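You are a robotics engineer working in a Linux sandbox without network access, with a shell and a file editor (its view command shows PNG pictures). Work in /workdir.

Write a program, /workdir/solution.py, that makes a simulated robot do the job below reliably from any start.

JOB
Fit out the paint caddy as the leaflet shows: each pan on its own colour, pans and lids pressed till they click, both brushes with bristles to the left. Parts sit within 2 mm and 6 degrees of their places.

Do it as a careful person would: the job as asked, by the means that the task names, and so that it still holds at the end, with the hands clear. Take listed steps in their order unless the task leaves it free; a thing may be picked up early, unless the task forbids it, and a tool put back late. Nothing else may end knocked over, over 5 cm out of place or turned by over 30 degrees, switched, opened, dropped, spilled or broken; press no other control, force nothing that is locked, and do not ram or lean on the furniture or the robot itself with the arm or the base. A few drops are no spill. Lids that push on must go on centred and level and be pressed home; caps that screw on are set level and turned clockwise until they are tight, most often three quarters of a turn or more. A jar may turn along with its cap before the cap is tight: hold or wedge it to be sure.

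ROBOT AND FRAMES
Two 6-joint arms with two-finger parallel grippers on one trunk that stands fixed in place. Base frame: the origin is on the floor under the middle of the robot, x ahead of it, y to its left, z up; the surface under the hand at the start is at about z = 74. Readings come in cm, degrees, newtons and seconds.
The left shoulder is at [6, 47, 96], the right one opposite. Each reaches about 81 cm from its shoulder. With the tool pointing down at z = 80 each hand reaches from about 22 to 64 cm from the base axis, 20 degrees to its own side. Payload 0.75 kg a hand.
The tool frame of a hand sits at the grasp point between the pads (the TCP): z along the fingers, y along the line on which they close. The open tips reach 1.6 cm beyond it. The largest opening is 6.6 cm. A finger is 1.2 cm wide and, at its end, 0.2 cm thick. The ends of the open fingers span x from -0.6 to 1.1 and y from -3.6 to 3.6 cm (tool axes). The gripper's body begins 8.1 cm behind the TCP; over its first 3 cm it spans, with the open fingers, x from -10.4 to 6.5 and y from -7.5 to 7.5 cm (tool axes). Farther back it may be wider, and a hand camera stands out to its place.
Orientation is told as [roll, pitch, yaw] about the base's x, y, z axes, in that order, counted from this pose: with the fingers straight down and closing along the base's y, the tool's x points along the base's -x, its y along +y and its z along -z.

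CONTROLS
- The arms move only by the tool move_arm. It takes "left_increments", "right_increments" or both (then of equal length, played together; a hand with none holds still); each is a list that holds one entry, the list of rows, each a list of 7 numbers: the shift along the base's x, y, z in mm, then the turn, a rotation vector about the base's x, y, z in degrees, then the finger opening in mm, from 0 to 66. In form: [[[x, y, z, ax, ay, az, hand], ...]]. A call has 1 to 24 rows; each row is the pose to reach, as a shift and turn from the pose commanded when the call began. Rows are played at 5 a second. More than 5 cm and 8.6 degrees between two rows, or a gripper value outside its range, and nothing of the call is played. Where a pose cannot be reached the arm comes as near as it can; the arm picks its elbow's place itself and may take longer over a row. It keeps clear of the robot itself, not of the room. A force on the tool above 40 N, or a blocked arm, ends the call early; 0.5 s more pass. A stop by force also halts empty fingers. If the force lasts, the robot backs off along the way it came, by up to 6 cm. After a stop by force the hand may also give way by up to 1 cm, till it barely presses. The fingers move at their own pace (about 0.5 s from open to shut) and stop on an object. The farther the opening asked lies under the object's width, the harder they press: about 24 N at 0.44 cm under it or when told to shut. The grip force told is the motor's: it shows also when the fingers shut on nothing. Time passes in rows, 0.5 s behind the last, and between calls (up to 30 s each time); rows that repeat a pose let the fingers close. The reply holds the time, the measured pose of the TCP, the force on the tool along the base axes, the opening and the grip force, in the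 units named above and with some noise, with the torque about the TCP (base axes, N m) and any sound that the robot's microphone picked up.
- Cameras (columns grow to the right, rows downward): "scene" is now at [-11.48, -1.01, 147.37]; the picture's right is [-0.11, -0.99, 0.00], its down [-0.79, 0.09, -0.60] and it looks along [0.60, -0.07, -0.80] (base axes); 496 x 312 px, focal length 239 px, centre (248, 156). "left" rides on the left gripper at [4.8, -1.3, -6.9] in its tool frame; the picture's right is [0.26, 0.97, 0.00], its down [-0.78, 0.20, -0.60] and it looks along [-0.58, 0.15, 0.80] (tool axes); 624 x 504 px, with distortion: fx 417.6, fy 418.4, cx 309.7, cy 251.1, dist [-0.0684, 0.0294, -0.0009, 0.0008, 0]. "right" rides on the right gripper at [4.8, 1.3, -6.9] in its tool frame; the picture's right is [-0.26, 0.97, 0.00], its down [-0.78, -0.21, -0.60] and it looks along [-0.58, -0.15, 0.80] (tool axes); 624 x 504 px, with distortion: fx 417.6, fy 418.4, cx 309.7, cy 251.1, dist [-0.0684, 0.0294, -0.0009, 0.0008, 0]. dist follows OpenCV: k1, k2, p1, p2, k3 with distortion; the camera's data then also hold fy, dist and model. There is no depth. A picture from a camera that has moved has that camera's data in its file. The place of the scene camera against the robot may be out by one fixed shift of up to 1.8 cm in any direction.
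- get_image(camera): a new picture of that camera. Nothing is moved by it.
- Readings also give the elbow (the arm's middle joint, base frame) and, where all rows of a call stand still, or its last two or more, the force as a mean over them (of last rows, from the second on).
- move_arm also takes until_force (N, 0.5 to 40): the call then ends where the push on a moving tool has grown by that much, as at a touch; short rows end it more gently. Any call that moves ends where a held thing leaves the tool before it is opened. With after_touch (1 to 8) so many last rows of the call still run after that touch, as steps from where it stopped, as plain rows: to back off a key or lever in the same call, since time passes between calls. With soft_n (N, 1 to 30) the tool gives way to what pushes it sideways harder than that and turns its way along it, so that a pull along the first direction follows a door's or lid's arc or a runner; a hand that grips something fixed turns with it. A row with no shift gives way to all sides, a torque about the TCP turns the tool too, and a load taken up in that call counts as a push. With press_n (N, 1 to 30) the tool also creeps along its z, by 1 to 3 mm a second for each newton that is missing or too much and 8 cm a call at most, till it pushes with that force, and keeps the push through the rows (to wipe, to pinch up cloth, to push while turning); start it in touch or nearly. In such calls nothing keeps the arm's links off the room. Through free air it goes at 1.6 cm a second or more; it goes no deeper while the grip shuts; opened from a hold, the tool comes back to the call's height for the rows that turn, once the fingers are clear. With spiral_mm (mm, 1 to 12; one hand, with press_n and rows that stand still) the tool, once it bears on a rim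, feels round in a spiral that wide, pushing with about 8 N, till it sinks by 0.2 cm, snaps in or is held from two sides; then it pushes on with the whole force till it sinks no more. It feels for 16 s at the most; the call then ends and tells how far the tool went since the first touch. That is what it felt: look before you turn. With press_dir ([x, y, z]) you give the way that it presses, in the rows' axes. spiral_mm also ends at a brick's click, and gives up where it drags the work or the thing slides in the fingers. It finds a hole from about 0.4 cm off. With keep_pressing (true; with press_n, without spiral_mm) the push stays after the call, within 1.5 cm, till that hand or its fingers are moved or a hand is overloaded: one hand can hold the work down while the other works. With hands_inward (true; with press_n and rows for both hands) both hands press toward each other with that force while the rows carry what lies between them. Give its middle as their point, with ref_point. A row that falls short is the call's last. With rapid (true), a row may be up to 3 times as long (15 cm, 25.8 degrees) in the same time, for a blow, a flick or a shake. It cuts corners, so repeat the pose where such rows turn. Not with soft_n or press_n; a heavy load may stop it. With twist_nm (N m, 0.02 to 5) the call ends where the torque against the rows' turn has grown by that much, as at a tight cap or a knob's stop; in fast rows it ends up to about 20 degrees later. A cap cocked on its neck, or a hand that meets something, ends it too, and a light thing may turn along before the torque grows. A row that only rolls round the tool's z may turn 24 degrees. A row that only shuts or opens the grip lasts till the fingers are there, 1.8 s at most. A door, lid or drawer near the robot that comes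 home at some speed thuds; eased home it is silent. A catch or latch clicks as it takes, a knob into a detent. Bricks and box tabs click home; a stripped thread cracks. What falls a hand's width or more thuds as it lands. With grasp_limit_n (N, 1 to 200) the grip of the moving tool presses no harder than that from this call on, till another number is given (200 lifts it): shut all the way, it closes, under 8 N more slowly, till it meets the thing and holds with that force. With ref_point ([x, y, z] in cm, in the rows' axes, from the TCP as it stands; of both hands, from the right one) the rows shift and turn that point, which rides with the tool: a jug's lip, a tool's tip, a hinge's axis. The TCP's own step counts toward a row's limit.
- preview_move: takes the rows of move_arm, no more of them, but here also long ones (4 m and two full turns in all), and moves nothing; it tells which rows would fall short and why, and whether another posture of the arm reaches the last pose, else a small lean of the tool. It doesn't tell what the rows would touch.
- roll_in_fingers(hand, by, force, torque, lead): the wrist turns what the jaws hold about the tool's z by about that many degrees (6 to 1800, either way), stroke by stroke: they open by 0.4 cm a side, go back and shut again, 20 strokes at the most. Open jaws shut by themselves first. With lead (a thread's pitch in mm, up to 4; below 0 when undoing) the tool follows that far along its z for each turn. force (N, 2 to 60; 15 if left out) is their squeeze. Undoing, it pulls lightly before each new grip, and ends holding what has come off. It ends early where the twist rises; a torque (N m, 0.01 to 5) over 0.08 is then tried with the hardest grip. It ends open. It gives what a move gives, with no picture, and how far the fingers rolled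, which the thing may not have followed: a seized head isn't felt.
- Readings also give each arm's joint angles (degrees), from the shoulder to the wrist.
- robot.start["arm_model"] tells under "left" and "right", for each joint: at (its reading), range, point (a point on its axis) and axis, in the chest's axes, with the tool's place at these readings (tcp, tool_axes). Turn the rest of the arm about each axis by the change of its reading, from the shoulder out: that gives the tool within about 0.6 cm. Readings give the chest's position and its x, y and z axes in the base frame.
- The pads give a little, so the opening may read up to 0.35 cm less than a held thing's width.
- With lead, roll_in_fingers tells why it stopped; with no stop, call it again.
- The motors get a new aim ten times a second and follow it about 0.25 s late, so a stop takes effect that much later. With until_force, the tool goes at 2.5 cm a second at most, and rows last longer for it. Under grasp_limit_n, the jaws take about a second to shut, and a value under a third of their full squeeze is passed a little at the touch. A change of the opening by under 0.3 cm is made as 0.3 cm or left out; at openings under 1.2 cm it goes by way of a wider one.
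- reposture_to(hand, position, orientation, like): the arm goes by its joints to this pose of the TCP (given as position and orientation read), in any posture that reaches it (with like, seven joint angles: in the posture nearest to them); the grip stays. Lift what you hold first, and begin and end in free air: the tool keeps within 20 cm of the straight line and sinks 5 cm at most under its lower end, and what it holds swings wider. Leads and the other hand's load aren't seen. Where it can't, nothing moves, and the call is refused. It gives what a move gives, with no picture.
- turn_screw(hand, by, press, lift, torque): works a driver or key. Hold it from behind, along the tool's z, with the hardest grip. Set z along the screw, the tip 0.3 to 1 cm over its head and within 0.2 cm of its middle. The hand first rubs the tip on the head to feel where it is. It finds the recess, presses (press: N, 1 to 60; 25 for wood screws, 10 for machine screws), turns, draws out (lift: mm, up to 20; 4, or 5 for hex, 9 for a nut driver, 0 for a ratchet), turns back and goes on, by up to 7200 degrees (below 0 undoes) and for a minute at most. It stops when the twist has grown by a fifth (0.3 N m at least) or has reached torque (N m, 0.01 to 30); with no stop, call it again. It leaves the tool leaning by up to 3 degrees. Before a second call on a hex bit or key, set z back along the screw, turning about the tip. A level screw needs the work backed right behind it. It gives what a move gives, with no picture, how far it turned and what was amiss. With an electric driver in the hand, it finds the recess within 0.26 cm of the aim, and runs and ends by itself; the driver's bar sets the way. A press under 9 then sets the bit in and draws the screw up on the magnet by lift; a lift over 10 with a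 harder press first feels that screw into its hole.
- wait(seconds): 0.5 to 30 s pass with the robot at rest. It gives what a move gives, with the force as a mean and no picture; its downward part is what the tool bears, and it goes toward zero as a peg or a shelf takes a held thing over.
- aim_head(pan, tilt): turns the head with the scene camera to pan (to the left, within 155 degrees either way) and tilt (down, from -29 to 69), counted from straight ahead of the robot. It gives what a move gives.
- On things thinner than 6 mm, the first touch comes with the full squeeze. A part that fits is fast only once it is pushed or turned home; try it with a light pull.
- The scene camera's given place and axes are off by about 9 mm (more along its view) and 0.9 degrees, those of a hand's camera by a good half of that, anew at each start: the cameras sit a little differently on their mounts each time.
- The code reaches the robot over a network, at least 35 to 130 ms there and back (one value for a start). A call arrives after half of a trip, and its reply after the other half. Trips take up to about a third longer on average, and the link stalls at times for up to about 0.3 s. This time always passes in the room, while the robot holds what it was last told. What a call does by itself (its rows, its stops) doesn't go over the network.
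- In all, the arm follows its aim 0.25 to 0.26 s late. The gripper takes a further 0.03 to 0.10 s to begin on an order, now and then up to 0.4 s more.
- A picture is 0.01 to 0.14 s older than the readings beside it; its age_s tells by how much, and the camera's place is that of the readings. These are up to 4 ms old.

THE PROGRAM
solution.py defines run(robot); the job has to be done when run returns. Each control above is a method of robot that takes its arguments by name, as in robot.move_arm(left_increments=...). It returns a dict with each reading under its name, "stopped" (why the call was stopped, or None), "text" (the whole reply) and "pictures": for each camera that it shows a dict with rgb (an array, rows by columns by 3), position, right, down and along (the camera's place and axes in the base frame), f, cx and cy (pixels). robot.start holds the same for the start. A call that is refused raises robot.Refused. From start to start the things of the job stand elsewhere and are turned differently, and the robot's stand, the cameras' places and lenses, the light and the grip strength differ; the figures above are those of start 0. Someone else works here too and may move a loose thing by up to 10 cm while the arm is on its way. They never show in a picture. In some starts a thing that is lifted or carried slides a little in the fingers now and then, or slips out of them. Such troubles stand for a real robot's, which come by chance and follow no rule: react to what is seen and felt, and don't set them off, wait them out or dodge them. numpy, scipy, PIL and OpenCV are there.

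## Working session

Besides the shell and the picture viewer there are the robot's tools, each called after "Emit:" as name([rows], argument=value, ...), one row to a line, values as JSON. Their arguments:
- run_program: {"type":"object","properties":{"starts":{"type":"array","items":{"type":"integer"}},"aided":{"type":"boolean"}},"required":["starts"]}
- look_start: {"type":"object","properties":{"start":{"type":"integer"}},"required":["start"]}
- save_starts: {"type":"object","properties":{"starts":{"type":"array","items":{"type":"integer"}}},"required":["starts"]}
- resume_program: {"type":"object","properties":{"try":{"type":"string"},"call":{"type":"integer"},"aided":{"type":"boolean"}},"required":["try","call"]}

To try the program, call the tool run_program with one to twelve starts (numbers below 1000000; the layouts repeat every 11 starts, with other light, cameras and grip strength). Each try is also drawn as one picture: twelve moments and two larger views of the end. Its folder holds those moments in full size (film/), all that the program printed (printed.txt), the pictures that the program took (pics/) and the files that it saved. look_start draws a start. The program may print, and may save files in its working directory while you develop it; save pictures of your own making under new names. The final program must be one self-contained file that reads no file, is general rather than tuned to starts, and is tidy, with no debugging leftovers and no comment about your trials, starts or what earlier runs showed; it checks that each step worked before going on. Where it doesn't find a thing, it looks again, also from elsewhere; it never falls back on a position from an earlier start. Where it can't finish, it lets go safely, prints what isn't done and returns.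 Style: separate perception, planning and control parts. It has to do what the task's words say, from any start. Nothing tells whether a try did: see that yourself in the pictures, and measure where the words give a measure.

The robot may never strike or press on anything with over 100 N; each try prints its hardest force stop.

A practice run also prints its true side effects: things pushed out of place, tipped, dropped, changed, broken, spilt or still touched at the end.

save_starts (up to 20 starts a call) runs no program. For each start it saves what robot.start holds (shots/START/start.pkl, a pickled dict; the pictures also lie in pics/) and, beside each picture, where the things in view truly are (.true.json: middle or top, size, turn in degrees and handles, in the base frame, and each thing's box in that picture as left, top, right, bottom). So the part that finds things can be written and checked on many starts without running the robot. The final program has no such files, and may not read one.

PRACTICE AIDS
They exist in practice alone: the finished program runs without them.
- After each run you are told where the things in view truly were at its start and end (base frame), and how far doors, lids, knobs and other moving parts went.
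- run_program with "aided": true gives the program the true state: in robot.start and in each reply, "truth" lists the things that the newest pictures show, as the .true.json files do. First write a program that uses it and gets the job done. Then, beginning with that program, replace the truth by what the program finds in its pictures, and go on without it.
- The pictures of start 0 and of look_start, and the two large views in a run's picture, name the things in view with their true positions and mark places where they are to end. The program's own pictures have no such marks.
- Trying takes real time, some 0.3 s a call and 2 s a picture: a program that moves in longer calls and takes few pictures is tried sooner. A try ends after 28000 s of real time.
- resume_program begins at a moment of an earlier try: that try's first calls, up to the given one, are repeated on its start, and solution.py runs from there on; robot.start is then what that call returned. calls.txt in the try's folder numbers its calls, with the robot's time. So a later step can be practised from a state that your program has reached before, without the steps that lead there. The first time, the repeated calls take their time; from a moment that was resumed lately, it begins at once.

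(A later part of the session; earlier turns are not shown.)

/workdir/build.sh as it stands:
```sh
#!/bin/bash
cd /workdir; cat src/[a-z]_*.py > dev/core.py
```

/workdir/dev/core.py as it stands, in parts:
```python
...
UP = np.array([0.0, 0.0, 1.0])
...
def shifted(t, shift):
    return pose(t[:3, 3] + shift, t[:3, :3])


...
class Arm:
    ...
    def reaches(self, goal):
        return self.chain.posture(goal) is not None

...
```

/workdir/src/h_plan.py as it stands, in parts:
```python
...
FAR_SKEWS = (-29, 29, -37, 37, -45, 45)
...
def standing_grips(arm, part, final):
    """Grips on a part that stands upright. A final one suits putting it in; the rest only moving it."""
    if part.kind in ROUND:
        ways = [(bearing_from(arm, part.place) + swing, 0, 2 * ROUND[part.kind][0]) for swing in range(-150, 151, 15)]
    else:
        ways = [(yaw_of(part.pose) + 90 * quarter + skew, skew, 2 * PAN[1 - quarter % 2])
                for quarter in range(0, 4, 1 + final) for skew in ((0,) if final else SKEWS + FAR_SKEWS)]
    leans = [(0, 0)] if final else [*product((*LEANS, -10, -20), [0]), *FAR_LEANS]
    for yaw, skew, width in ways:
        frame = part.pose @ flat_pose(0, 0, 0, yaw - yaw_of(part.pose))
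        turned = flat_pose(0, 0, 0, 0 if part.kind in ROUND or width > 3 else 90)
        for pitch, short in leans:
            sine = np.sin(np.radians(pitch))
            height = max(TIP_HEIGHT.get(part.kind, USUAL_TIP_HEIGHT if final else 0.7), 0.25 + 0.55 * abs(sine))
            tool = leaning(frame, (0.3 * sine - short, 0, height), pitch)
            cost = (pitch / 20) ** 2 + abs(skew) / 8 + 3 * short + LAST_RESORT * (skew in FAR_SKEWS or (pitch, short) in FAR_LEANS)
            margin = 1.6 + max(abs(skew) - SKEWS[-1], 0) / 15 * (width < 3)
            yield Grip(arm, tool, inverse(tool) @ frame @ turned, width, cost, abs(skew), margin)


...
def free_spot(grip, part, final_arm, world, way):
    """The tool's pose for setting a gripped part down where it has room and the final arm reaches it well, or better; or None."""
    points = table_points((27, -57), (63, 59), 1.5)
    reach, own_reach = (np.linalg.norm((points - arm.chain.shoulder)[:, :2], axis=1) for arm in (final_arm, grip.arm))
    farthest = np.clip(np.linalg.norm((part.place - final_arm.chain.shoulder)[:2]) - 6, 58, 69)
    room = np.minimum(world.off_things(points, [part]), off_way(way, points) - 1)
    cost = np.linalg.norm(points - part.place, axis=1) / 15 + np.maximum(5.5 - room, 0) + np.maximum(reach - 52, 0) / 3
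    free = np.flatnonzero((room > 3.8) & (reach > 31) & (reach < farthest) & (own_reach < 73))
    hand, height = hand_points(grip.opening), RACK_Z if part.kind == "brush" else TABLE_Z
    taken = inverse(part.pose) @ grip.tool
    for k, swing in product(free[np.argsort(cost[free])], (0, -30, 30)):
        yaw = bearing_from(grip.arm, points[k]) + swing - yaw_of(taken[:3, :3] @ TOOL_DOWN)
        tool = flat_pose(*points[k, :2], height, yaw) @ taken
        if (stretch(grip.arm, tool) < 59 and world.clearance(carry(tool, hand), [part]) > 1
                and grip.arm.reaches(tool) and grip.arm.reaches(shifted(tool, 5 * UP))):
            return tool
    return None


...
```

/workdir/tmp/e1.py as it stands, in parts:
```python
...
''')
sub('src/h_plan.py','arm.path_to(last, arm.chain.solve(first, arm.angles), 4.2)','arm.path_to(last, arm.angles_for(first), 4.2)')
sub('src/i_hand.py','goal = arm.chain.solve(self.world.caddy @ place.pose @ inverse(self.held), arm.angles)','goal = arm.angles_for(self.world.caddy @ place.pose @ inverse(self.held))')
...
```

```bash
cd /workdir && cat src/j_job.py
```

```text
# ======================================================================================
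# The job
# ======================================================================================

SIDES = {"left": ((20, 0), (77, 63)), "right": ((20, -61), (77, 2))}
KINDS = {place.kind for place in PLACES}
HEAD_AIMS = ((0, 55), (-10, 48), (10, 48), (0, 42))
HEAD_CAMERA_ERROR = 8.0     # the most by which the head's camera misplaces things on the table
TIME_LIMIT = 2400.0         # s


class Job:
    def __init__(self, robot):
        self.robot, self.world = robot, World()
        self.rng = np.random.default_rng(0)
        self.hands = {side: Hand(Arm(robot, side), self.world) for side in SIDES}
        self.sample_views = {}
        self.head_aims = cycle(HEAD_AIMS)
        self.busy = None
        self.last_left = {}                         # where a part of each kind was last lost or put back
        self.begun, self.clicked = set(), set()     # places that may hold a part; places whose part has clicked

    @property
    def arms(self):
        return [hand.arm for hand in self.hands.values()]

    def use(self, side):
        """Gives one hand to work with, once the other is out of its way."""
        if max(arm.reply["t"] for arm in self.arms) > self.robot.start["t"] + TIME_LIMIT:
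            raise OutOfTime
        if self.busy not in (None, side):
            self.park(self.busy)
        self.busy = side
        return self.hands[side]

    def park(self, side):
        hand = self.hands[side]
        hand.travel(parking_pose(hand.arm), WIDE_OPEN)

    def free_hand(self):
        """Puts back what the working hand still holds, and notes where it has put or lost it."""
        hand = self.hands[self.busy]
        try:
            if hand.holds():
                part = hand.set_down(hand.grip.tool)
                self.last_left[part.kind] = part.place
        finally:
            if hand.kind:
                self.last_left[hand.kind] = carry(hand.arm.pose, hand.held[:3, 3])
                hand.let_go(WIDE_OPEN)

    def persist(self, step, tries, after_trouble=()):
        """Repeats a step till it tells that it is done. Tells whether it did."""
        for _ in range(tries):
            try:
                if step():
                    return True
            except Hopeless as trouble:
                print("Giving up:", trouble)
                break
            except Trouble as trouble:
                print("Trying again:", trouble)
                for remedy in (self.free_hand, *after_trouble):
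                    with suppress(Trouble):
                        remedy()
        return False

    def head_view(self):
        """A picture from the head's camera, aimed another way each time."""
        pan, tilt = next(self.head_aims)
        self.robot.aim_head(pan=pan, tilt=tilt)
        picture = self.robot.get_image(camera="scene")["pictures"]["scene"]
        return View(picture, table_colour(picture["rgb"]))

    def overview(self):
        """Finds the caddy and the leaflet roughly."""
        for side in SIDES:
            self.busy = side
            self.hands[side].arm.move(parking_pose(self.hands[side].arm))
        for _ in HEAD_AIMS:
            view = self.head_view()
            self.world.caddy, self.world.leaflet = search_caddy(view), find_leaflet(view)
            if self.world.leaflet is not None:
                break

    def gather_sights(self, side, count, sights):
        """Shows the caddy to a hand's camera from about this many postures, and calibrates by all sights so far."""
        hand, world, wanted = self.use(side), self.world, len(sights) + count
        for _ in range(4):
            for tool in calibration_poses(hand.arm, world, wanted - len(sights), self.rng):
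                hand.travel(tool)
                view = hand.arm.look()
                fit = find_caddy(view, world.caddy)
                if fit:
                    sights.append(Sight(hand.arm, view, fit))
                    calibration = calibrate(sights)
                    world.caddy = calibration.last
            if len(sights) >= wanted - count // 4:
                hand.arm.finger_margin, self.sample_views[side] = 6, view
                return calibration
        raise Trouble("the caddy does not show")

    def orient(self):
        """Finds the caddy, and works out where the hands truly are from how they see it."""
        self.overview()
        world, sights = self.world, []
        rough = world.caddy
        for side, count in (("left", 6), ("right", 7), ("left", 2)):
            calibration = self.gather_sights(side, count, sights)
        error = gap(rough, calibration.first)[:3]
        if world.leaflet is not None and np.linalg.norm(error) < HEAD_CAMERA_ERROR:
            world.leaflet = shifted(world.leaflet, error)
        return True

    def survey(self, side, points):
        hand = self.use(side)
        for tool in survey_poses(hand.arm, self.world, self.sample_views[side], points, self.rng):
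            hand.travel(tool, WIDE_OPEN)
            self.world.note(find_parts(hand.arm.look(), self.world.caddy))

    def look_at(self, point, distance):
        """A hand's picture of a point, or None if no arm can show it."""
        hand = self.use(self.busy if abs(point[1]) < 8 else "left" if point[1] > 0 else "right")
        tool = inspection_pose(hand.arm, self.world, point, distance, self.rng)
        if tool is not None:
            hand.travel(tool, WIDE_OPEN)
            return hand.arm.look()

    def inspect(self, point, distance):
        """Looks at a point of the table and round it. Gives the parts that show."""
        view = self.look_at(point, distance)
        found = find_parts(view, self.world.caddy, point, 20) if view else []
        self.world.note(found)
        return found

    def seek_fallen(self, kind, point):
        """Looks from several sides for a part that fell near this point, on the table or on what stands there."""
        world = self.world
        for spread in (0, 2, 3, 5, 7, 9):
            target = np.r_[point[:2], CADDY_Z] + spread * heading(self.rng.uniform(0, 360))
            view = self.look_at(target, 22 + spread)
            part = view and find_perched(view, kind, target, world.caddy, world.known())
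            if part:
                part = settled(view, world.caddy, part)
                world.note([part])
                return part

    def surplus(self, kind):
        """How many more loose parts of a kind are known than there are open places for."""
        return (sum(part.kind == kind for part in self.world.parts)
                - sum(place.kind == kind for place in PLACES if place not in self.world.filled))

    def recheck_surplus(self):
        for part in sorted(self.world.parts, key=lambda part: part.share):
            if part in self.world.parts and self.surplus(part.kind) > 0:
                self.world.forget(part)
                self.inspect(part.place, 24)

    def take_stock(self, kinds=KINDS):
        """Looks over the table till all parts of these kinds are known."""
        for attempt in range(4):
            for kind, point in self.last_left.items():
                if kind in kinds and self.surplus(kind) < 0:
                    self.seek_fallen(kind, point)
            self.recheck_surplus()
            lacking = {place.side for place in PLACES if place.kind in kinds and self.surplus(place.kind) < 0}
            for side in sorted(SIDES if lacking and attempt > 1 else lacking, key=lambda side: side != self.busy):
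                self.survey(side, table_points(*SIDES[side]))
        return True

    def close_look(self, hand, part):
        """The part as the hovering hand sees it now, or None if it is not there."""
        world, view = self.world, hand.arm.look()
        world.forget(part)
        if part.perched:
            return find_perched(view, part.kind, part.place, world.caddy, world.known()) or self.seek_fallen(part.kind, part.place)
        found = find_parts(view, world.caddy, part.place, 12)
        world.note(found)
        if not any(other.overlaps(part) for other in found):
            found = self.inspect(part.place, 22)
        return next((other for other in found if other.kind == part.kind and other in world.parts
                     and np.linalg.norm(other.place - part.place) < 1.5), None)

    def pick(self, side, part, final):
        """Takes the part, unless a close look tells that it is elsewhere or cannot be taken so. Gives the part as it lay."""
        hand = self.use(side)
        hand.travel(best_grip([hand.arm], part, self.world, final).backed(HOVER), WIDE_OPEN)
        part = self.close_look(hand, part)
        grip = part and best_grip([hand.arm], part, self.world, final)
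        if not grip:
            raise Trouble("a part is not where it was")
        self.use(side).take(grip, part.kind)
        self.world.forget(part)
        return part

    def move_aside(self, part, way):
        """Moves a part to where it is off the caddy's way and easier to take. Tells whether a hand could."""
        final = self.hands[next(place.side for place in PLACES if place.kind == part.kind)].arm
        grips = filter(None, [best_grip([arm], part, self.world, False) for arm in self.arms])
        for grip in sorted(grips, key=lambda grip: (grip.cost > LAST_RESORT, grip.arm is not final)):
            if free_spot(grip, part, final, self.world, way) is not None:
                hand = self.hands[grip.arm.side]
                part = self.pick(grip.arm.side, part, False)
                spot = free_spot(hand.grip, part, final, self.world, way)
                self.world.note([hand.set_down(hand.grip.tool if spot is None else spot)])
                return True
        return False

    def step_caddy(self):
        """Clears a part off the caddy's way, or draws the caddy along it. Tells whether it is home."""
        world, shoulder = self.world, self.hands[self.busy].arm.chain.shoulder
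        if is_home(world.caddy):
            return True
        blocking = sorted(parts_in_way(world), key=lambda part: np.linalg.norm(part.place - shoulder))
        if any(self.move_aside(part, caddy_way(world.caddy)) for part in blocking):
            return False
        drag = best_drag(self.arms, world)
        if drag is None:
            raise Trouble("the caddy is out of reach")
        arm, pinch = drag
        hand = self.use(arm.side)
        hand.travel(world.caddy @ pinch.tool @ pose((0, 0, -HOVER)), WIDE_OPEN)
        hand.sight()
        hand.drag(pinch)
        hand.sight()

    def refind_caddy(self):
        """Looks for the caddy where it should be and, if it is not there, where the head's camera shows it."""
        world = self.world
        for _ in range(3):
            view = self.look_at(carry(world.caddy, (-5, 0, 0)), 28)
            fit = view and find_caddy(view, world.caddy, world.filled)
            if fit:
                world.caddy = levelled(fit.pose)
                return
            self.park(self.busy)
            world.caddy = search_caddy(self.head_view())

    def bring_caddy_home(self):
        self.persist(self.step_caddy, 30, (self.refind_caddy, self.take_stock))

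    def keep_caddy_home(self):
        self.refind_caddy()
        if not is_home(self.world.caddy, 2.0):
            self.bring_caddy_home()

    def loose(self, kind, arm):
        """The loose parts of this kind: perched ones first, then by how near to the arm they lie."""
        for _ in range(2):
            if self.surplus(kind) < 0:
                self.take_stock([kind])
        parts = [part for part in self.world.parts if part.kind == kind]
        if not parts:
            raise Hopeless(f"no {kind} shows anywhere")
        return sorted(parts, key=lambda part: (not part.perched, np.linalg.norm(part.place - arm.chain.shoulder)))

    def make_room(self, part):
        """For a part that cannot be taken: moves a neighbour off or, failing that, has the part looked for anew.

        If it stands by the leaflet, the hand may come nearer to that from now on.
        """
        world = self.world
        if part.perched or not any(self.move_aside(other, [world.caddy]) for other in blockers(self.arms, part, world)):
            world.forget(part)
            self.last_left[part.kind] = part.place
            if world.off_fixtures(part.place) < 8:
                world.leaflet_margin = 0.0

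    def fetch(self, place):
        """Takes a part for this place with the grip that puts it in, moving it first if it cannot be taken so."""
        arm = self.hands[place.side].arm
        for _ in range(6):
            parts = self.loose(place.kind, arm)
            for part in parts:
                if best_grip([arm], part, self.world, True):
                    return self.pick(place.side, part, True)
                if self.move_aside(part, [self.world.caddy]):
                    break
            else:
                self.make_room(parts[0])
        raise Hopeless(f"no {place.kind} can be taken where it lies")

    def fill(self, place):
        """Brings a part to its place, or mends the seat of the one that lies there. Tells whether it is home."""
        hand = self.use(place.side)
        seen = hand.find_in(place) if place in self.begun else None
        if place.clicks and place not in self.clicked:
            if sits(place, seen, 1.5) and hand.tamp(place):
                self.clicked.add(place)
                return True
        elif sits(place, seen):
            return True
        if seen is None:
            self.fetch(place)
        else:
            hand.take(seated_grip(hand.arm, place.kind, self.world.caddy @ place.pose @ seen), place.kind)
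        self.begun.add(place)
        if hand.put_in(place):
            self.clicked.add(place)
            return True

    def complete(self, place):
        if self.persist(lambda: self.fill(place), 10, (self.keep_caddy_home,)):
            self.world.filled.append(place)

    def review(self, place):
        """Looks once more at a part that no click holds on the caddy, and seats it anew if it has shifted."""
        if not sits(place, self.use(place.side).find_in(place), 2.0):
            self.world.filled.remove(place)
            self.complete(place)
        return True

    def work(self):
        if not self.persist(self.orient, 3):
            return
        self.persist(self.take_stock, 3)
        self.bring_caddy_home()
        for place in PLACES:
            if place.base is None or place.base in self.world.filled:
                self.complete(place)
        for place in list(self.world.filled):
            if place.kind in ("dish", "lid", "brush"):
                self.persist(lambda: self.review(place), 2)

    def leave(self):
        """Takes the hands clear and tells what is left to do."""
        self.persist(lambda: self.park(self.busy) or True, 3)
        left = [place.kind for place in PLACES if place not in self.world.filled]
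        print("Not done: " + ", ".join(left) if left else "The caddy is fitted out.")


def run(robot):
    job = Job(robot)
    with suppress(OutOfTime):
        job.work()
    job.leave()
```

```bash
cd /workdir && cat src/i_hand.py src/a_head.py
```

```text
# ======================================================================================
# Control: what a hand does with the things
# ======================================================================================

PRYING = 0.038                          # how far each degree that the caddy lags the hand's turn opens the fingers
INSET = 0.25                            # how far inside its recess a part's low side comes down
TILT = np.array([5.0, 3.5])
LIGHT_PUSH = 2.0
GENTLE_PUSH = 5.0
FIRM_PUSH = 9.0
TAMPING_PUSHES = (10.0, 13.0, 16.0)
CORNERS = [(1, 1), (-1, -1), (1, -1), (-1, 1)]
SIDEWAYS = [(1, 0), (-1, 0), (0, 1), (0, -1)]


class Hand:
    """One arm at work. While it holds a part, kind tells which, grip how it was taken, and held its pose in the tool's frame."""

    def __init__(self, arm, world):
        self.arm, self.world = arm, world
        self.kind = self.grip = self.held = self.width = None

    def travel(self, goal, opening=None):
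        points = hand_points(self.arm.opening if opening is None else opening)
        if self.kind:
            points = np.r_[points, carry(self.held, hull_of(self.kind))]
        self.arm.move(*route(self.arm, self.world, goal, points), opening=opening)

    def hover(self, grip):
        """Goes to the pose from which this grip is taken, unless the hand is about there."""
        if np.linalg.norm(gap(self.arm.pose, grip.backed(HOVER)) / (1, 1, 1, 6, 6, 6)) > 2.5:
            self.travel(grip.backed(HOVER), WIDE_OPEN)

    def take(self, grip, kind):
        """Goes down from the hover pose and grips the part."""
        arm = self.arm
        self.hover(grip)
        arm.move(grip.backed(4), grip.backed(body_of(kind)[1, 2] + 0.3), stride=2.5, opening=grip.opening)
        arm.move(grip.tool, stride=0.8)
        arm.settle(grip.tool, 0.15)
        offset = (inverse(arm.pose) @ grip.tool)[:3, 3] * (1, 0, 1)
        arm.set_opening(max(grip.width - 1.0, 0))
        if not -0.35 < arm.width - grip.width < 0.35 + grip.skew / 30:
            self.let_go(grip.opening)
            raise Trouble(f"the fingers did not close on the {kind}")
        self.kind, self.grip, self.held, self.width = kind, grip, shifted(grip.held, offset), arm.width

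    def let_go(self, opening):
        """Opens the fingers, draws them straight back and opens them wide."""
        self.kind = None
        self.arm.set_opening(opening)
        tool = self.arm.pose
        self.arm.move(tool @ pose((0, 0, -2.0)), tool @ pose((0, 0, -4.5)), stride=2.5)
        self.arm.move(tool @ pose((0, 0, -HOVER)), stride=2.5, opening=WIDE_OPEN)

    def holds(self):
        return self.kind is not None and abs(self.arm.width - self.width) < 0.4

    def set_down(self, tool):
        """Sets the part down as it lay when it was taken, with the tool at about this pose. Gives the part."""
        lying = tool @ self.grip.held
        upright = lying @ inverse(self.held)
        tool = shifted(upright if self.arm.reaches(upright) else tool, -0.1 * UP)
        self.travel(lifted(self.arm, tool, 1.2))
        self.arm.move(tool, stride=0.4)
        part = Part(self.kind, shifted(lying, (self.arm.pose - tool)[:3, 3] * (1, 1, 0)), distance=SIGHT_RANGE)
        self.let_go(self.grip.opening)
        return part

    def sight(self):
        """Looks again for the caddy, which may have moved far."""
        fit = find_caddy(self.arm.look(), self.world.caddy, self.world.filled)
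        if fit is None:
            raise Trouble("the caddy does not show")
        self.world.caddy = levelled(fit.pose)

    def drag(self, pinch):
        """Pinches the caddy between two recesses and draws it as far toward home as the arm and the pinch allow."""
        arm, world = self.arm, self.world
        grip = world.caddy @ pinch.tool
        arm.move(shifted(grip, 1.2 * UP), stride=2.5, opening=pinch.opening)
        arm.settle(shifted(grip, 1.2 * UP), 0.25)
        arm.move(shifted(grip, -0.2 * UP), stride=0.5)
        arm.set_opening(pinch.width - 1.0)
        square, width = inverse(world.caddy) @ arm.pose, arm.width
        tool, tips = square, carry(square, TIP)
        try:
            if abs(width - pinch.width) > 0.4:
                raise Trouble("the fingers did not close on the caddy")
            for _ in range(4 if pinch.firm else 1):
                way = [world.caddy] + caddy_way(world.caddy)
                path = drag_path(arm, world, tool, way if pinch.firm else way[:SHORT_DRAG])
                if len(path) < 3 or is_home(world.caddy, 0.6) or not width - 0.2 < arm.width < pinch.opening - 0.5:
                    break
                loads = drag_loads(way, len(path))
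                try:
                    arm.follow(path + path[-1:], None, np.r_[loads, loads[-1:]], inverse(tool)[:3, 3])
                finally:
                    lag = np.sign(loads[:, 5].sum()) * max(arm.width - width, 0) / PRYING
                    tool = pose(tips, turn([0, 0, lag])) @ pose(-tips) @ square
                    world.caddy = levelled(arm.pose @ inverse(tool))
            arm.follow([arm.angles] * 2)
        finally:
            self.let_go(pinch.opening)

    def watch(self, entered=None):
        """Takes a picture and brings the poses of the caddy and of the held part up to date, with a part in the place entered."""
        view, filled = self.arm.look(), self.world.filled
        if self.kind and self.kind != "brush":
            fit = fit_held(view, self.kind, self.held, entered.buried if entered else -1.0)
            if fit.share > (0.62 if entered else 0.45):
                self.held = fit.pose
            elif not entered:
                raise Trouble(f"the {self.kind} does not show in the fingers")
        if self.kind:
            view.blank(carry(view.tool @ self.held, hull_of(self.kind)))
        elif entered and entered not in filled:
            filled = filled + [entered]
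        fit = track_caddy(view, self.world.caddy, filled)
        if fit.count >= 40:
            if fit.share < 0.45:
                raise Trouble("the caddy is not where it was")
            self.world.caddy = fit.pose
        return view

    def mouth(self, place):
        """The held part's pose just as it enters its place."""
        return self.world.caddy @ place.pose @ pose(place.depth * UP)

    def tilted(self, place, corner, inset, height):
        """The tool's pose with the part tipped toward a corner, that corner lying inset and at a height over the mouth.

        A lid goes over what the other parts go into, so that its low side is set outward instead.
        """
        low = np.r_[corner * body_of(self.kind)[1, :2], 0]
        tilt = turn([-TILT[1] * corner[1], TILT[0] * corner[0], 0])
        shift = corner * (inset if self.kind == "lid" else -inset)
        return self.mouth(place) @ pose(low + np.r_[shift, height], tilt) @ pose(-low) @ inverse(self.held)

    def corners(self, place):
        """The ways to tip the held part that the arm has reach for."""
        ways = np.array([(0, 0)] if self.kind == "brush" else SIDEWAYS if self.kind in ROUND else CORNERS, float)
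        reach = [stretch(self.arm, self.tilted(place, way, 0, 1.3)) for way in ways]
        return [way for way, far in zip(ways, reach) if far <= max(58.0, min(reach))]

    def sunk(self, place):
        """How deep the held part lies in its place."""
        return -(inverse(self.mouth(place)) @ self.arm.pose @ self.held)[2, 3]

    def slide_in(self, place, corner):
        """Sets the tipped part's low corner into the recess and slides it against the wall, so that the rest drops in."""
        arm, point = self.arm, self.held[:3, 3]
        arm.move(self.tilted(place, corner, INSET, 0.5), stride=0.5)
        for _ in range(3):
            goal = self.tilted(place, corner, INSET, 0.35)
            if np.linalg.norm((carry(goal, point) - carry(arm.pose, point))[:2]) > 0.08:
                arm.glide([goal] * 2, point)
        steps = [(INSET, 0.1, 0), (INSET, -0.15, 0.5), (INSET, -0.15, 1)]
        steps += [(inset, -0.2, 1) for inset in np.linspace(INSET, -0.25, 7)[1:]]
        steps += [(-0.25, -0.3, 1), (-0.1, -0.4, 1.5), (0, -0.4, 2), (0, -0.4, 1)]
        arm.glide([self.tilted(place, corner, inset, height) for inset, height, _ in steps], point,
                  [LIGHT_PUSH * share for _, _, share in steps])

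    def press(self, place, push):
        """Sets the part level in its place, pushes it down and eases off. Tells whether it clicked."""
        arm = self.arm
        goal = arm.angles_for(self.world.caddy @ place.pose @ inverse(self.held))
        pushes = np.r_[LIGHT_PUSH, np.arange(LIGHT_PUSH, push, 3.0), [push] * 3, push / 2, 1, 1]
        path = [arm.angles + (goal - arm.angles) * min(1.0, (row + 1) / 3) for row in range(len(pushes))]
        arm.follow(path, None, downward(pushes), self.held[:3, 3])
        return self.clicked()

    def clicked(self):
        return "snap" in self.arm.sounds or "click" in self.arm.sounds

    def true_up(self, place):
        """Shifts the brush along its clips till it lies at its place."""
        seat = self.world.caddy @ place.pose
        for _ in range(5):
            if abs((inverse(seat) @ self.arm.pose @ self.held)[0, 3]) > 0.04:
                self.arm.glide([shifted(seat @ inverse(self.held), 0.1 * UP)] * 2, self.held[:3, 3])

    def enter(self, place, corner):
        """Tries to bring the part, which hovers over its place, into it. Tells whether that worked."""
        self.watch()
        self.slide_in(place, corner)
        if self.press(place, FIRM_PUSH if place.clicks else GENTLE_PUSH):
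            return True
        self.watch(place)
        entered = self.sunk(place) > (place.depth - 0.25 if self.kind == "brush" else 0.16)
        if entered and self.kind == "brush":
            self.true_up(place)
        return entered

    def put_in(self, place):
        """Puts the held part into its place and lets go. Tells whether it clicked."""
        corners = self.corners(place)
        self.arm.sounds = ""
        for attempt in range(4):
            corner = corners[attempt % len(corners)]
            if attempt:
                self.arm.move(shifted(self.arm.pose, (self.sunk(place) + 1.3) * UP), self.tilted(place, corner, INSET, 1.3), stride=0.6)
            else:
                self.travel(self.tilted(place, corner, INSET, 1.3))
            try:
                entered = self.enter(place, corner)
            except Trouble:
                if not self.clicked():
                    raise
                entered = True
            if entered:
                self.let_go(self.width + 1.0)
                return self.clicked()
        raise Trouble(f"the {self.kind} does not go into its place")

    def tamp(self, place):
        """Presses with the shut fingertips on the middle of a part that lies in its place. Tells whether it clicked."""
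        arm = self.arm
        top = carry(self.world.caddy @ place.pose, body_of(place.kind)[1] * UP)
        tool = leaning(flat_pose(*top, yaw_of(self.world.caddy @ place.pose)), (0, 0, 0), 0)
        arm.move(shifted(tool, 4 * UP), opening=0.0)
        arm.move(shifted(tool, 0.8 * UP), stride=1.0)
        arm.settle(shifted(tool, 0.8 * UP), 0.15)
        arm.sounds = ""
        with suppress(Trouble):     # a stop by force ends the pushing
            for push in TAMPING_PUSHES:
                if not self.clicked():
                    pushes = np.r_[0, LIGHT_PUSH, np.arange(LIGHT_PUSH, push, 3.0), [push] * 3, push / 2, 1]
                    arm.follow([arm.angles_for(tool)] * len(pushes), None, downward(pushes), TIP)
        self.let_go(0.0)
        return self.clicked()

    def find_in(self, place):
        """The pose, from this place on, of the part that lies in or on it; None if it shows from no side."""
        grip = seated_grip(self.arm, place.kind, self.world.caddy @ place.pose)
        self.hover(grip)
        seen = fit_placed(self.watch(place), self.world.caddy, place)
        for swing in (30, -30):
            aside = grip.backed(HOVER + 2) @ pose(rotation=turn([0, 0, swing]))
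            if seen is None and self.arm.reaches(aside):
                self.travel(aside)
                seen = fit_placed(self.watch(place), self.world.caddy, place)
        return seen


def sits(place, seen, slack=1.0):
    """Whether a part seen at this pose, from its place on, is in that place."""
    if seen is None:
        return False
    if place.kind == "brush":
        return abs(seen[0, 3]) < 0.09 * slack and abs(seen[1, 3]) < 0.3 and abs(yaw_of(seen)) < 3
    return np.linalg.norm(seen[:2, 3]) < 0.2 * slack and abs(seen[2, 3]) < 0.3 * slack and tilt_of(seen) < 4 * slack
"""Fits out the paint caddy as its leaflet shows.

Parts of this file: geometry, shapes of the things, perception, arm control, planning, the job.
Lengths are in cm and angles in degrees; poses are 4 x 4 matrices.
"""
import copy
from contextlib import suppress
from dataclasses import dataclass
from itertools import combinations, cycle, product

import cv2
import numpy as np
from scipy.ndimage import binary_fill_holes
from scipy.optimize import least_squares
from scipy.spatial.transform import Rotation

# ======================================================================================
# Geometry
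# ======================================================================================

UP = np.array([0.0, 0.0, 1.0])
TOOL_DOWN = np.diag([-1.0, 1.0, -1.0])


def turn(vector):
    return Rotation.from_rotvec(vector, degrees=True).as_matrix()


def turn_of(matrix):
    return Rotation.from_matrix(matrix[:3, :3]).as_rotvec(degrees=True)


def pose(position=(0, 0, 0), rotation=None):
    out = np.eye(4)
    out[:3, 3] = position
    if rotation is not None:
        out[:3, :3] = rotation
    return out


def flat_pose(x, y, z, yaw):
    return pose((x, y, z), turn([0, 0, yaw]))


def nudge(six):
    """The pose for a shift followed by a rotation vector."""
    return pose(six[:3], turn(six[3:]))


def inverse(t):
    return pose(-t[:3, :3].T @ t[:3, 3], t[:3, :3].T)


def carry(t, points):
    return np.asarray(points, float) @ t[:3, :3].T + t[:3, 3]


def shifted(t, shift):
    return pose(t[:3, 3] + shift, t[:3, :3])


def gap(start, goal):
    """Shift and rotation vector from one pose to another, in the axes both are given in."""
    return np.r_[goal[:3, 3] - start[:3, 3], turn_of(goal[:3, :3] @ start[:3, :3].T)]


def advanced(t, six):
    return pose(t[:3, 3] + six[:3], turn(six[3:]) @ t[:3, :3])


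def hand_pose(position, yaw, lean=(0, 0, 0)):
    """The tool pointing down with its camera behind it as seen along the yaw, then turned by the lean."""
    return pose(position, turn(lean) @ turn([0, 0, yaw]) @ TOOL_DOWN)


def yaw_of(t):
    return np.degrees(np.arctan2(t[1, 0], t[0, 0]))


def tilt_of(t):
    return np.degrees(np.arccos(np.clip(t[2, 2], -1, 1)))


def wrapped(angle, period=360.0):
    return (angle + period / 2) % period - period / 2


def unit(v):
    return v / (np.linalg.norm(v, axis=-1, keepdims=True) + 1e-12)


def heading(angle):
    angle = np.radians(angle)
    return np.stack([np.cos(angle), np.sin(angle), 0 * angle], -1)


def box_corners(low, high):
    return np.array([(x, y, z) for x in (low[0], high[0]) for y in (low[1], high[1]) for z in (low[2], high[2])])
```

```bash
cd /workdir && cat tmp/mock.py && cat src/f_arm.py
```

```text
"""planner only: made-up layouts, perfect arms and perception"""
import sys,io,contextlib,traceback; sys.path.insert(0,'/workdir/tmp')
from lay import *
from multiprocessing import Pool
REL={}
for j in LAY.values():
    for p in j.world.parts: REL.setdefault(p.kind,[]).append(p.place[:2]-j.world.leaflet[:2,3])
SH=[h.arm.chain.shoulder[:2] for h in LAY[0].hands.values()]
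def layout(seed,REACH=74.0):
    r=np.random.default_rng(seed); w=World()
    w.leaflet=flat_pose(r.uniform(67,79),r.uniform(-8,16),74,r.uniform(-4,4)); o=w.leaflet[:2,3]
    while True:
        w.caddy=flat_pose(*(o+(r.uniform(-27,-14),r.uniform(-13,-1))),CADDY_Z,r.choice([-90,-90,0,r.uniform(-180,180),r.uniform(-180,180)])+r.uniform(-7,7))
        if w.off_fixtures(carry(w.caddy,box_corners((*-BOARD,0),(*BOARD,0)))).min()>2: break
    def ok(p):
        return (off_caddy(w.caddy,p.place)>3.7 and w.off_fixtures(p.place)>3.3 and min(np.linalg.norm(p.place[:2]-s) for s in SH)<REACH and p.place[0]>21 and -58<p.place[1]<61
            and all(part_distance(p.place+UP,q)>3 if q.kind=='brush' else np.linalg.norm(p.place-q.place)>4.8 for q in w.parts))
    for _ in range(1000):
        c=o+(r.uniform(-15,3),r.uniform(-44,-29)); a=r.uniform(55,120); side=heading(a+90)[:2]*2.2
        b=[Part('brush',flat_pose(*(c+s*side),RACK_Z,a)) for s in (1,-1)]
        if all(ok(q) and ok(Part('cup',q.pose@pose((7,0,0)))) for q in b): break
    else: return layout(seed+100000)
    w.parts+=b
    for kind in COLOURS+['dish','dish','cup','cup','lid','lid']:
        for _ in range(1000):
            p=Part(kind,flat_pose(*(o+REL[kind][r.integers(len(REL[kind]))]+r.normal(0,3.5,2)),74,r.uniform(-180,180)))
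            if ok(p): w.parts.append(p); break
        else: return layout(seed+100000)
    return w
STATE={}
def follow(s,path,opening=None,loads=None,point=None):
    s.opening=s.opening if opening is None else opening
    hand=STATE['job'].hands[s.side]; w=hand.world
    if not hand.kind and STATE['mode']!='drag': s.width=s.opening
    if STATE['mode']=='travel':
        pts=hand_points(s.opening)
        if hand.kind: pts=np.r_[pts,carry(hand.held,hull_of(hand.kind))]
        prev=s.angles
        for a in path:
            for f in (.5,1):
                P=carry(s.chain.forward(prev+(a-prev)*f),pts); c=w.clearance(P,STATE['but']); l=w.off_fixtures(P).min()+w.leaflet_margin
                if c<=0.0 and c>-.9 and l<0.3 or l<=0.0 or (c==0): STATE['hits'].append((STATE['what'],round(c,2),round(l,2)))
            prev=a
    s.read_angles=path[-1]-s.offsets; STATE['rows']+=len(path)
Arm.follow=follow
def set_opening(s,o): s.opening=o; s.width=o+1.0 if STATE['closing'] else o
Arm.set_opening=set_opening
def wrap(cls,name,**st):
    f=getattr(cls,name)
    def g(s,*a,**k):
        old={x:STATE[x] for x in st}; STATE.update(st)
        try: return f(s,*a,**k)
        finally: STATE.update(old)
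    setattr(cls,name,g)
wrap(Hand,'travel',mode='travel'); wrap(Hand,'take',closing=True); wrap(Hand,'let_go',closing=False)
_drag=Hand.drag
def drag(s,pinch):
    w=s.world; a=w.caddy; STATE.update(closing=True,mode='drag')
    try: _drag(s,pinch)
    finally: STATE.update(closing=False,mode='')
    way=caddy_way(a); k=int(np.argmin([np.linalg.norm(gap(x,w.caddy)) for x in way]))
    for p in w.parts:
        d=off_way(way[:k+1],p.place if p.kind!='brush' else carry(p.pose,[(7,0,0),(-7,0,0),(0,0,0)])).min()
        if d<(2.0 if p.kind!='brush' else 2.4): STATE['hits'].append(('swept '+p.kind,round(d,1),0))
    STATE['drags']+=1
Hand.drag=drag
Hand.sight=lambda s: None
Hand.watch=lambda s,e=None: None
def enter(s,place,corner): s.slide_in(place,corner); s.press(place,5); s.arm.sounds='snap'; return True
Hand.enter=enter
Hand.find_in=lambda s,place: (s.hover(seated_grip(s.arm,place.kind,s.world.caddy@place.pose)),np.eye(4))[1]
Job.refind_caddy=lambda s: None
def close_look(s,hand,part): return part
Job.close_look=close_look
_forget=World.forget
_mr=Job.make_room
def make_room(s,part):
    _mr(s,part); STATE['rooms'].append(part.kind)
    if part not in s.world.parts:
        s.world.parts.append(part)
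        if STATE['rooms'].count(part.kind)>2: raise Hopeless('stuck '+part.kind)
Job.make_room=make_room
Job.take_stock=lambda s,k=None: True
_pick=Job.pick
def pick(s,side,part,final):
    STATE['what']=f'{part.kind} {final}'; STATE['picks']+=1; r=_pick(s,side,part,final); g=s.hands[side].grip
    if g.cost>100: print('resort',part.kind,part.place[:2].round(1),'lean',round(tilt_of(g.tool@np.diag([1,-1,-1,1]))),'skew',g.skew,round(g.cost-100,1))
    return r
Job.pick=pick
class R: start={'t':0}
def one(seed):
    job=copy.deepcopy(LAY[seed%11]); w=layout(seed); job.world=w; job.robot=R; start=copy.deepcopy(w)
    for h in job.hands.values(): h.world=w; h.arm.read_angles=h.arm.chain.posture(parking_pose(h.arm))-h.arm.offsets
    STATE.update(job=job,mode='',closing=False,hits=[],rows=0,drags=0,picks=0,but=(),what='',rooms=[])
    out=io.StringIO()
    with contextlib.redirect_stdout(out):
        try:
            job.bring_caddy_home()
            if not is_home(w.caddy): print('caddy not home',w.caddy[:2,3],yaw_of(w.caddy)); raise SystemError
            for place in PLACES:
                if place.base is None or place.base in w.filled: job.complete(place)
            job.leave()
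        except SystemError: pass
        except Exception: print(traceback.format_exc())
    text=out.getvalue().strip(); lines=list(dict.fromkeys(text.split('\n')))
    return seed,lines,list(dict.fromkeys(STATE['hits'])),STATE['picks'],STATE['drags'],STATE['rooms'],[(p.kind,p.place[:2].round(1).tolist(),round(yaw_of(p.pose)),round(float(w.off_fixtures(p.place)),1),round(min(np.linalg.norm(p.place[:2]-s) for s in SH),1)) for p in w.parts]
if __name__=='__main__':
    seeds=range(int(sys.argv[1]),int(sys.argv[2])) if len(sys.argv)==3 else list(map(int,sys.argv[2:]))
    bad=0; picks=[]
    with Pool(2) as p:
        for seed,lines,hits,n,drags,rooms,left in p.imap(one,seeds):
            picks.append(n); bad+='The caddy is fitted out.' not in lines
            if lines!=['The caddy is fitted out.'] or hits or rooms or n>36 or drags>5: print(seed,lines,hits[:4],'picks',n,'drags',drags,rooms[:3],left,flush=True)
    print('bad',bad,'of',len(picks),'picks',np.mean(picks))
# ======================================================================================
# Control: the arms
# ======================================================================================

JOINTS = [0, 1, 3, 4, 5, 6]
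BASE, SHOULDER, ELBOW, SWIVEL, PITCH, ROLL = range(6)
PLAY = np.array([0.1, 0.73, 0.35, 0.07, 0.12, 0.1])     # how far friction lets each joint trail its command
STIFFNESS = np.array([2.4, 2.4, 2.4, 1.1, 1.1, 1.1])    # N m for a degree
UNBORNE = (4.0, (-0.7, 0, -13.0), 0.47)                 # the hand's weight that sags, where it acts; the upper arm's sag
MARGINS = np.array([5, 1, 5, 8, 5, 8])                  # kept to the joints' ends
WRIST_TO_TOOL = 20.0
ROWS_PER_CALL = 24
WIDE_OPEN = 6.6


class Trouble(Exception):
    """A step could not be done."""


class Hopeless(Trouble):
    """A step is not worth another try: its part shows nowhere, or cannot be taken where it lies."""


class OutOfTime(Exception):
    """The job has taken so long that it is given up."""


def downward(pushes):
    return np.outer(pushes, (0, 0, -1, 0, 0, 0))


class Chain:
    """An arm's six joints: from their angles to the tool's pose and back."""

    def __init__(self, start, side):
        model = start["arm_model"][side]
        chest = pose(start["chest position"], np.array(start["chest axes"]).T)
        self.zero = np.array(model["at"])[JOINTS]
        self.limits = np.array(model["range"])[JOINTS]
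        self.points = carry(chest, np.array(model["point"])[JOINTS])
        self.axes = unit(np.array(model["axis"])[JOINTS] @ chest[:3, :3].T)
        self.tool = chest @ pose(model["tcp"], np.array(model["tool_axes"]).T)
        self.tool[:3, :3] = Rotation.from_matrix(self.tool[:3, :3]).as_matrix()
        self.shoulder = self.points[1]

    def links(self, angles):
        turns = turn(self.axes * (angles - self.zero)[:, None])
        links = [np.eye(4)]
        for rotation, point in zip(turns, self.points):
            links.append(links[-1] @ pose(point - rotation @ point, rotation))
        return np.array(links)

    def forward(self, angles):
        return self.links(angles)[-1] @ self.tool

    def motion(self, angles, point=(0, 0, 0)):
        """The tool's pose, and the shift of a point of it and its turn for a degree of each joint."""
        links = self.links(angles)
        tool = links[-1] @ self.tool
        axes = np.einsum("nij,nj->ni", links[:-1, :3, :3], self.axes)
        points = np.einsum("nij,nj->ni", links[:-1, :3, :3], self.points) + links[:-1, :3, 3]
        return tool, np.c_[np.cross(axes, carry(tool, point) - points) * np.pi / 180, axes].T

    def flex(self, angles, force, torque=(0, 0, 0), point=(0, 0, 0)):
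        """How far the commands must lie beyond the joints for a point of the tool to push like this."""
        jacobian = self.motion(angles, point)[1]
        return (jacobian[:3].T @ force * 1.8 / np.pi + jacobian[3:].T @ torque) / STIFFNESS

    def sag(self, angles):
        weight, point, upper_arm = UNBORNE
        sag = self.flex(angles, -weight * UP, point=point)
        sag[SHOULDER] += upper_arm * np.sin(np.radians(angles[SHOULDER]))
        return sag

    def solve(self, goal, seed):
        """The angles nearest to the seed that give this pose, or None."""
        angles = np.array(seed, float)
        for _ in range(50):
            tool, jacobian = self.motion(angles)
            miss = gap(tool, goal)
            if np.abs(miss).max() < 1e-4:
                return angles
            step = np.linalg.solve(jacobian.T @ jacobian + 1e-5 * np.eye(6), jacobian.T @ miss)
            angles += step * min(1.0, 25 / np.abs(step).max())
        return None

    def posture(self, goal):
        """The angles, elbow up and clear of the joints' ends, for a pose with the fingers pointing downward."""
        wrist = goal[:3, 3] - WRIST_TO_TOOL * goal[:3, 2] - self.shoulder
        if not 18 < np.linalg.norm(wrist) < 59.9:
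            return None
        bearing = np.degrees(np.arctan2(wrist[1], wrist[0]))
        way = np.sign(self.axes[0, 2])
        roll = wrapped(bearing - yaw_of(goal[:3, :3] @ TOOL_DOWN))
        angles = self.solve(goal, [way * bearing, 30, 80, 0, 70, way * roll])
        if angles is None:
            return None
        angles = wrapped(angles)
        inside = (angles > self.limits[:, 0] + MARGINS) & (angles < self.limits[:, 1] - MARGINS)
        return angles if inside.all() and angles[ELBOW] > 22 and angles[PITCH] > 8 else None


class Arm:
    """Moves one arm and takes its camera's pictures. Poses are true ones, as far as the arm is calibrated."""

    def __init__(self, robot, side):
        self.robot, self.side = robot, side
        self.chain = Chain(robot.start, side)
        self.take_reading(robot.start)
        self.command = self.read_angles - self.chain.sag(self.read_angles)
        self.offsets = np.zeros(6)      # true angles less those read
        self.way = np.zeros(6)          # the way each joint last went
        self.opening = WIDE_OPEN
        self.sounds = ""
        picture = robot.start["pictures"][side]
        self.white = table_colour(picture["rgb"])
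        self.read_mount = inverse(self.chain.forward(self.read_angles)) @ camera_pose(picture)
        self.mount = self.read_mount
        self.finger_margin = 22

    def take_reading(self, reply):
        self.reply = reply
        rotation = Rotation.from_euler("xyz", reply[self.side + "_orientation"], degrees=True).as_matrix() @ TOOL_DOWN
        rough = np.array(reply[self.side + "_joint angles"])[JOINTS]
        exact = self.chain.solve(pose(reply[self.side + "_position"], rotation), rough)
        self.read_angles = rough if exact is None else exact
        self.width = reply[self.side + "_grip_width"]

    @property
    def angles(self):
        return self.read_angles + self.offsets

    @property
    def pose(self):
        return self.chain.forward(self.angles)

    def reaches(self, goal):
        return self.chain.posture(goal) is not None

    def angles_for(self, goal):
        """The joint angles, nearest to the present ones, that give this pose."""
        angles = self.chain.solve(goal, self.angles)
        if angles is None:
            raise Trouble(f"the {self.side} arm cannot reach {goal[:3, 3].round(1)}")
        return angles

    def look(self):
        picture = self.robot.get_image(camera=self.side)["pictures"][self.side]
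        view = View(picture, self.white)
        view.tool = self.pose
        view.pose = view.tool @ self.mount
        for hull in finger_hulls(self.width):
            view.blank(carry(view.tool, hull), self.finger_margin)
        return view

    def play(self, commands):
        """Sends these joint commands as the rows of one call."""
        origin = self.chain.forward(self.command)
        steps = [gap(origin, self.chain.forward(command)) for command in commands]
        rows = [[float(v) for v in (*step[:3] * 10, *step[3:], self.opening * 10)] for step in steps]
        try:
            self.take_reading(self.robot.move_arm(**{self.side + "_increments": [rows]}))
        except self.robot.Refused as refusal:
            raise Trouble(f"a move of the {self.side} arm was refused: {refusal}")
        self.command = commands[-1]
        self.sounds += self.reply["text"]
        if self.reply["stopped"] or "out of reach" in self.reply["text"]:
            self.command = self.read_angles - self.chain.sag(self.read_angles)
        if self.reply["stopped"]:
            raise Trouble(f"the {self.side} arm was {self.reply['stopped']}")

    def follow(self, path, opening=None, loads=None, point=(0, 0, 0)):
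        """Goes through these joint angles; the loads are the force and torque that a point of the tool is to put on its work.

        Each command leads its joint by the play that friction takes up, and by what the joint gives under the load.
        """
        self.opening = self.opening if opening is None else opening
        commands, anchor = [], self.angles
        for angles, load in zip(path, np.zeros((len(path), 6)) if loads is None else loads):
            turned = np.abs(angles - anchor) > 0.2 * PLAY
            self.way = np.where(turned, np.sign(angles - anchor), self.way)
            anchor = np.where(turned, angles, anchor)
            give = self.chain.flex(angles, load[:3], load[3:], point)
            if load[2]:
                self.way = np.where((np.abs(give) > 2 * PLAY) | (np.arange(6) == SHOULDER), np.sign(give), self.way)
            commands.append(angles - self.offsets - self.chain.sag(angles) + self.way * PLAY + give)
        commands = self.in_steps(commands)
        for part in np.array_split(commands, int(np.ceil(len(commands) / ROWS_PER_CALL))):
            self.play(part)

    def in_steps(self, commands):
        """The commands, with more put between those that lie farther apart than a row may."""
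        out = [self.command]
        for command in commands:
            step = gap(self.chain.forward(out[-1]), self.chain.forward(command))
            size = max(np.linalg.norm(step[:3]) / 4.8, np.linalg.norm(step[3:]) / 8.3)
            out += list(np.linspace(out[-1], command, 2 if size < 1 else int(1.3 * size) + 2)[1:])
        return np.array(out[1:])

    def path_to(self, goal, angles, stride):
        """Joint angles along a straight line to the goal, eased at both ends, with the tool turning as its joints allow."""
        start, last = self.chain.forward(angles), self.chain.posture(goal)
        if last is None:
            raise Trouble(f"the {self.side} arm cannot reach {goal[:3, 3].round(1)}")
        tools = [self.chain.forward(a) for a in np.linspace(angles, last, 7)]
        turning = max(np.linalg.norm(gap(a, b)[3:]) for a, b in zip(tools, tools[1:])) * 6
        rows = max(np.linalg.norm(gap(start, goal)[:3]) / stride, turning / 7.5, np.abs(last - angles)[:3].max() / 7)
        steps = np.r_[0.5, np.ones(int(rows)), 0.5] if rows > 0.5 else np.ones(1)
        path = []
        for share in np.cumsum(steps) / steps.sum():
            plain = angles + (last - angles) * share
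            tool = self.chain.forward(plain)
            line = start[:3, 3] + (goal[:3, 3] - start[:3, 3]) * share
            outward = np.linalg.norm((line - self.chain.shoulder)[:2]) > 24
            exact = self.chain.solve(pose(line if outward else np.r_[tool[:2, 3], line[2]], tool[:3, :3]), plain)
            path.append(plain if exact is None or np.abs(exact - plain).max() > 60 else exact)
        return path

    def path_through(self, goals, stride=4.2):
        path = [self.angles]
        for goal in goals:
            path += self.path_to(goal, path[-1], stride)
        return path[1:]

    def move(self, *goals, stride=4.2, opening=None):
        """Goes through free air along straight lines, so many cm in each row."""
        path = self.path_through(goals, stride)
        self.follow(path + path[-1:], opening)
        if np.linalg.norm(gap(self.pose, goals[-1]) / (1, 1, 1, 4, 4, 4)) > 3:
            raise Trouble(f"the {self.side} arm did not get to {goals[-1][:3, 3].round(1)}")
        self.learn(path[-1])

    def learn(self, aim, share=0.6):
        """Rows count from the pose last commanded, which is not told: what a free move misses by shows where that lies."""
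        self.command = self.command + share * (self.angles - aim)

    def settle(self, goal, within):
        """Corrects what a move has left."""
        for _ in range(3):
            if np.linalg.norm(gap(self.pose, goal)[:3]) > within:
                self.move(goal)

    def glide(self, goals, point, pushes=None):
        """Small steps that bring a point of the tool to where the goals have it, and the tool to their yaw.

        The elbow rests and the shoulder alone sets the height, so that a light push on the work lasts through them.
        """
        joints = [BASE, SHOULDER, PITCH, ROLL]
        tool, jacobian = self.chain.motion(self.angles, point)
        path = np.tile(self.angles, (len(goals), 1))
        for angles, goal in zip(path, goals):
            miss = np.r_[carry(goal, point) - carry(tool, point), gap(tool, goal)[5]]
            angles[joints] += np.linalg.solve(jacobian[[0, 1, 2, 5]][:, joints], miss)
        self.way[[ELBOW, SWIVEL]] = 0
        self.follow(path, None, None if pushes is None else downward(pushes), point)
        if pushes is None:
            self.learn(path[-1], 0.5)

    def set_opening(self, opening):
        self.opening = opening
        self.play([self.command])
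```

```bash
cd /workdir && cat dev/ed.py && python3 - <<'E'
import re
p='src/h_plan.py'; s=open(p).read()
old="""        for pitch, short in leans:
            sine"""
new="""        for pitch, short in leans:
            if short and skew in FAR_SKEWS:
                continue
            sine"""
assert s.count(old)==1; s=s.replace(old,new)
old="""                and grip.arm.reaches(tool) and grip.arm.reaches(shifted(tool, 5 * UP))):"""
new="""                and all(grip.arm.reaches(shifted(tool, rise * UP)) for rise in (-0.4, 5))):"""
assert s.count(old)==1; s=s.replace(old,new)
open(p,'w').write(s)
E
./build.sh; (time python3 tmp/mock.py l 80 110 118 9 119 133 189 72 106 115 120 123) 2>&1 | tail -20; awk 'length>140{print FILENAME": "FNR": "length}' src/*.py
```

```text
def sub(path,old,new,count=1):
    path='/workdir/'+path; s=open(path).read(); assert old in s,(path,old); open(path,'w').write(s.replace(old,new,count))
def between(path,start,end,new):
    path='/workdir/'+path; s=open(path).read(); a=s.index(start); b=len(s) if end is None else s.index(end,a); open(path,'w').write(s[:a]+new+s[b:])
118 ['resort cup [68.7 -7.9] lean 47 skew 0 7.6', 'The caddy is fitted out.'] [] picks 27 drags 1 [] []
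9 ['Trying again: the right arm cannot reach [45.5 -3.5 83.8]', 'The caddy is fitted out.'] [] picks 29 drags 1 [] []
119 ['resort gold [71.5 15.5] lean 47 skew 37 10.1', 'The caddy is fitted out.'] [] picks 27 drags 1 [] []
133 ['resort orange [76.5 34.9] lean 44 skew 37 9.5', 'Giving up: stuck lid', 'Not done: lid'] [] picks 27 drags 1 ['lid', 'lid', 'lid'] [('lid', [75.8, -36.4], -122, 18.9, np.float64(70.6))]
189 ['resort pink [74.6 21.5] lean 50 skew 37 10.9', 'The caddy is fitted out.'] [] picks 29 drags 1 ['pink'] []
72 ['resort black [74.  19.9] lean 50 skew 29 9.9', 'The caddy is fitted out.'] [] picks 30 drags 1 [] []
106 ['resort orange [70.3 12. ] lean 47 skew 21 10.2', 'The caddy is fitted out.'] [] picks 29 drags 1 ['orange'] []
115 ['resort pink [78.  43.7] lean 44 skew 29 8.5', 'The caddy is fitted out.'] [] picks 24 drags 1 [] []
120 ['resort orange [74.4 19.6] lean 50 skew 21 11.0', 'The caddy is fitted out.'] [] picks 27 drags 1 [] []
123 ['resort gold [69.7 10.5] lean 47 skew 21 10.2', 'The caddy is fitted out.'] [] picks 28 drags 1 [] []
bad 1 of 12 picks 27.916666666666668

real	0m38.150s
user	1m13.961s
sys	0m0.287s
```

```bash
cd /workdir && ./build.sh && cp dev/core.py solution.py && cp solution.py tmp/solution_035.py && cp -r src tmp/src_035 && python3 -c "import solution" && python3 -m pyflakes solution.py 2>&1 | head; diff tmp/solution_033.py solution.py | wc -l
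```

```text
python3.13: No module named pyflakes
240
```

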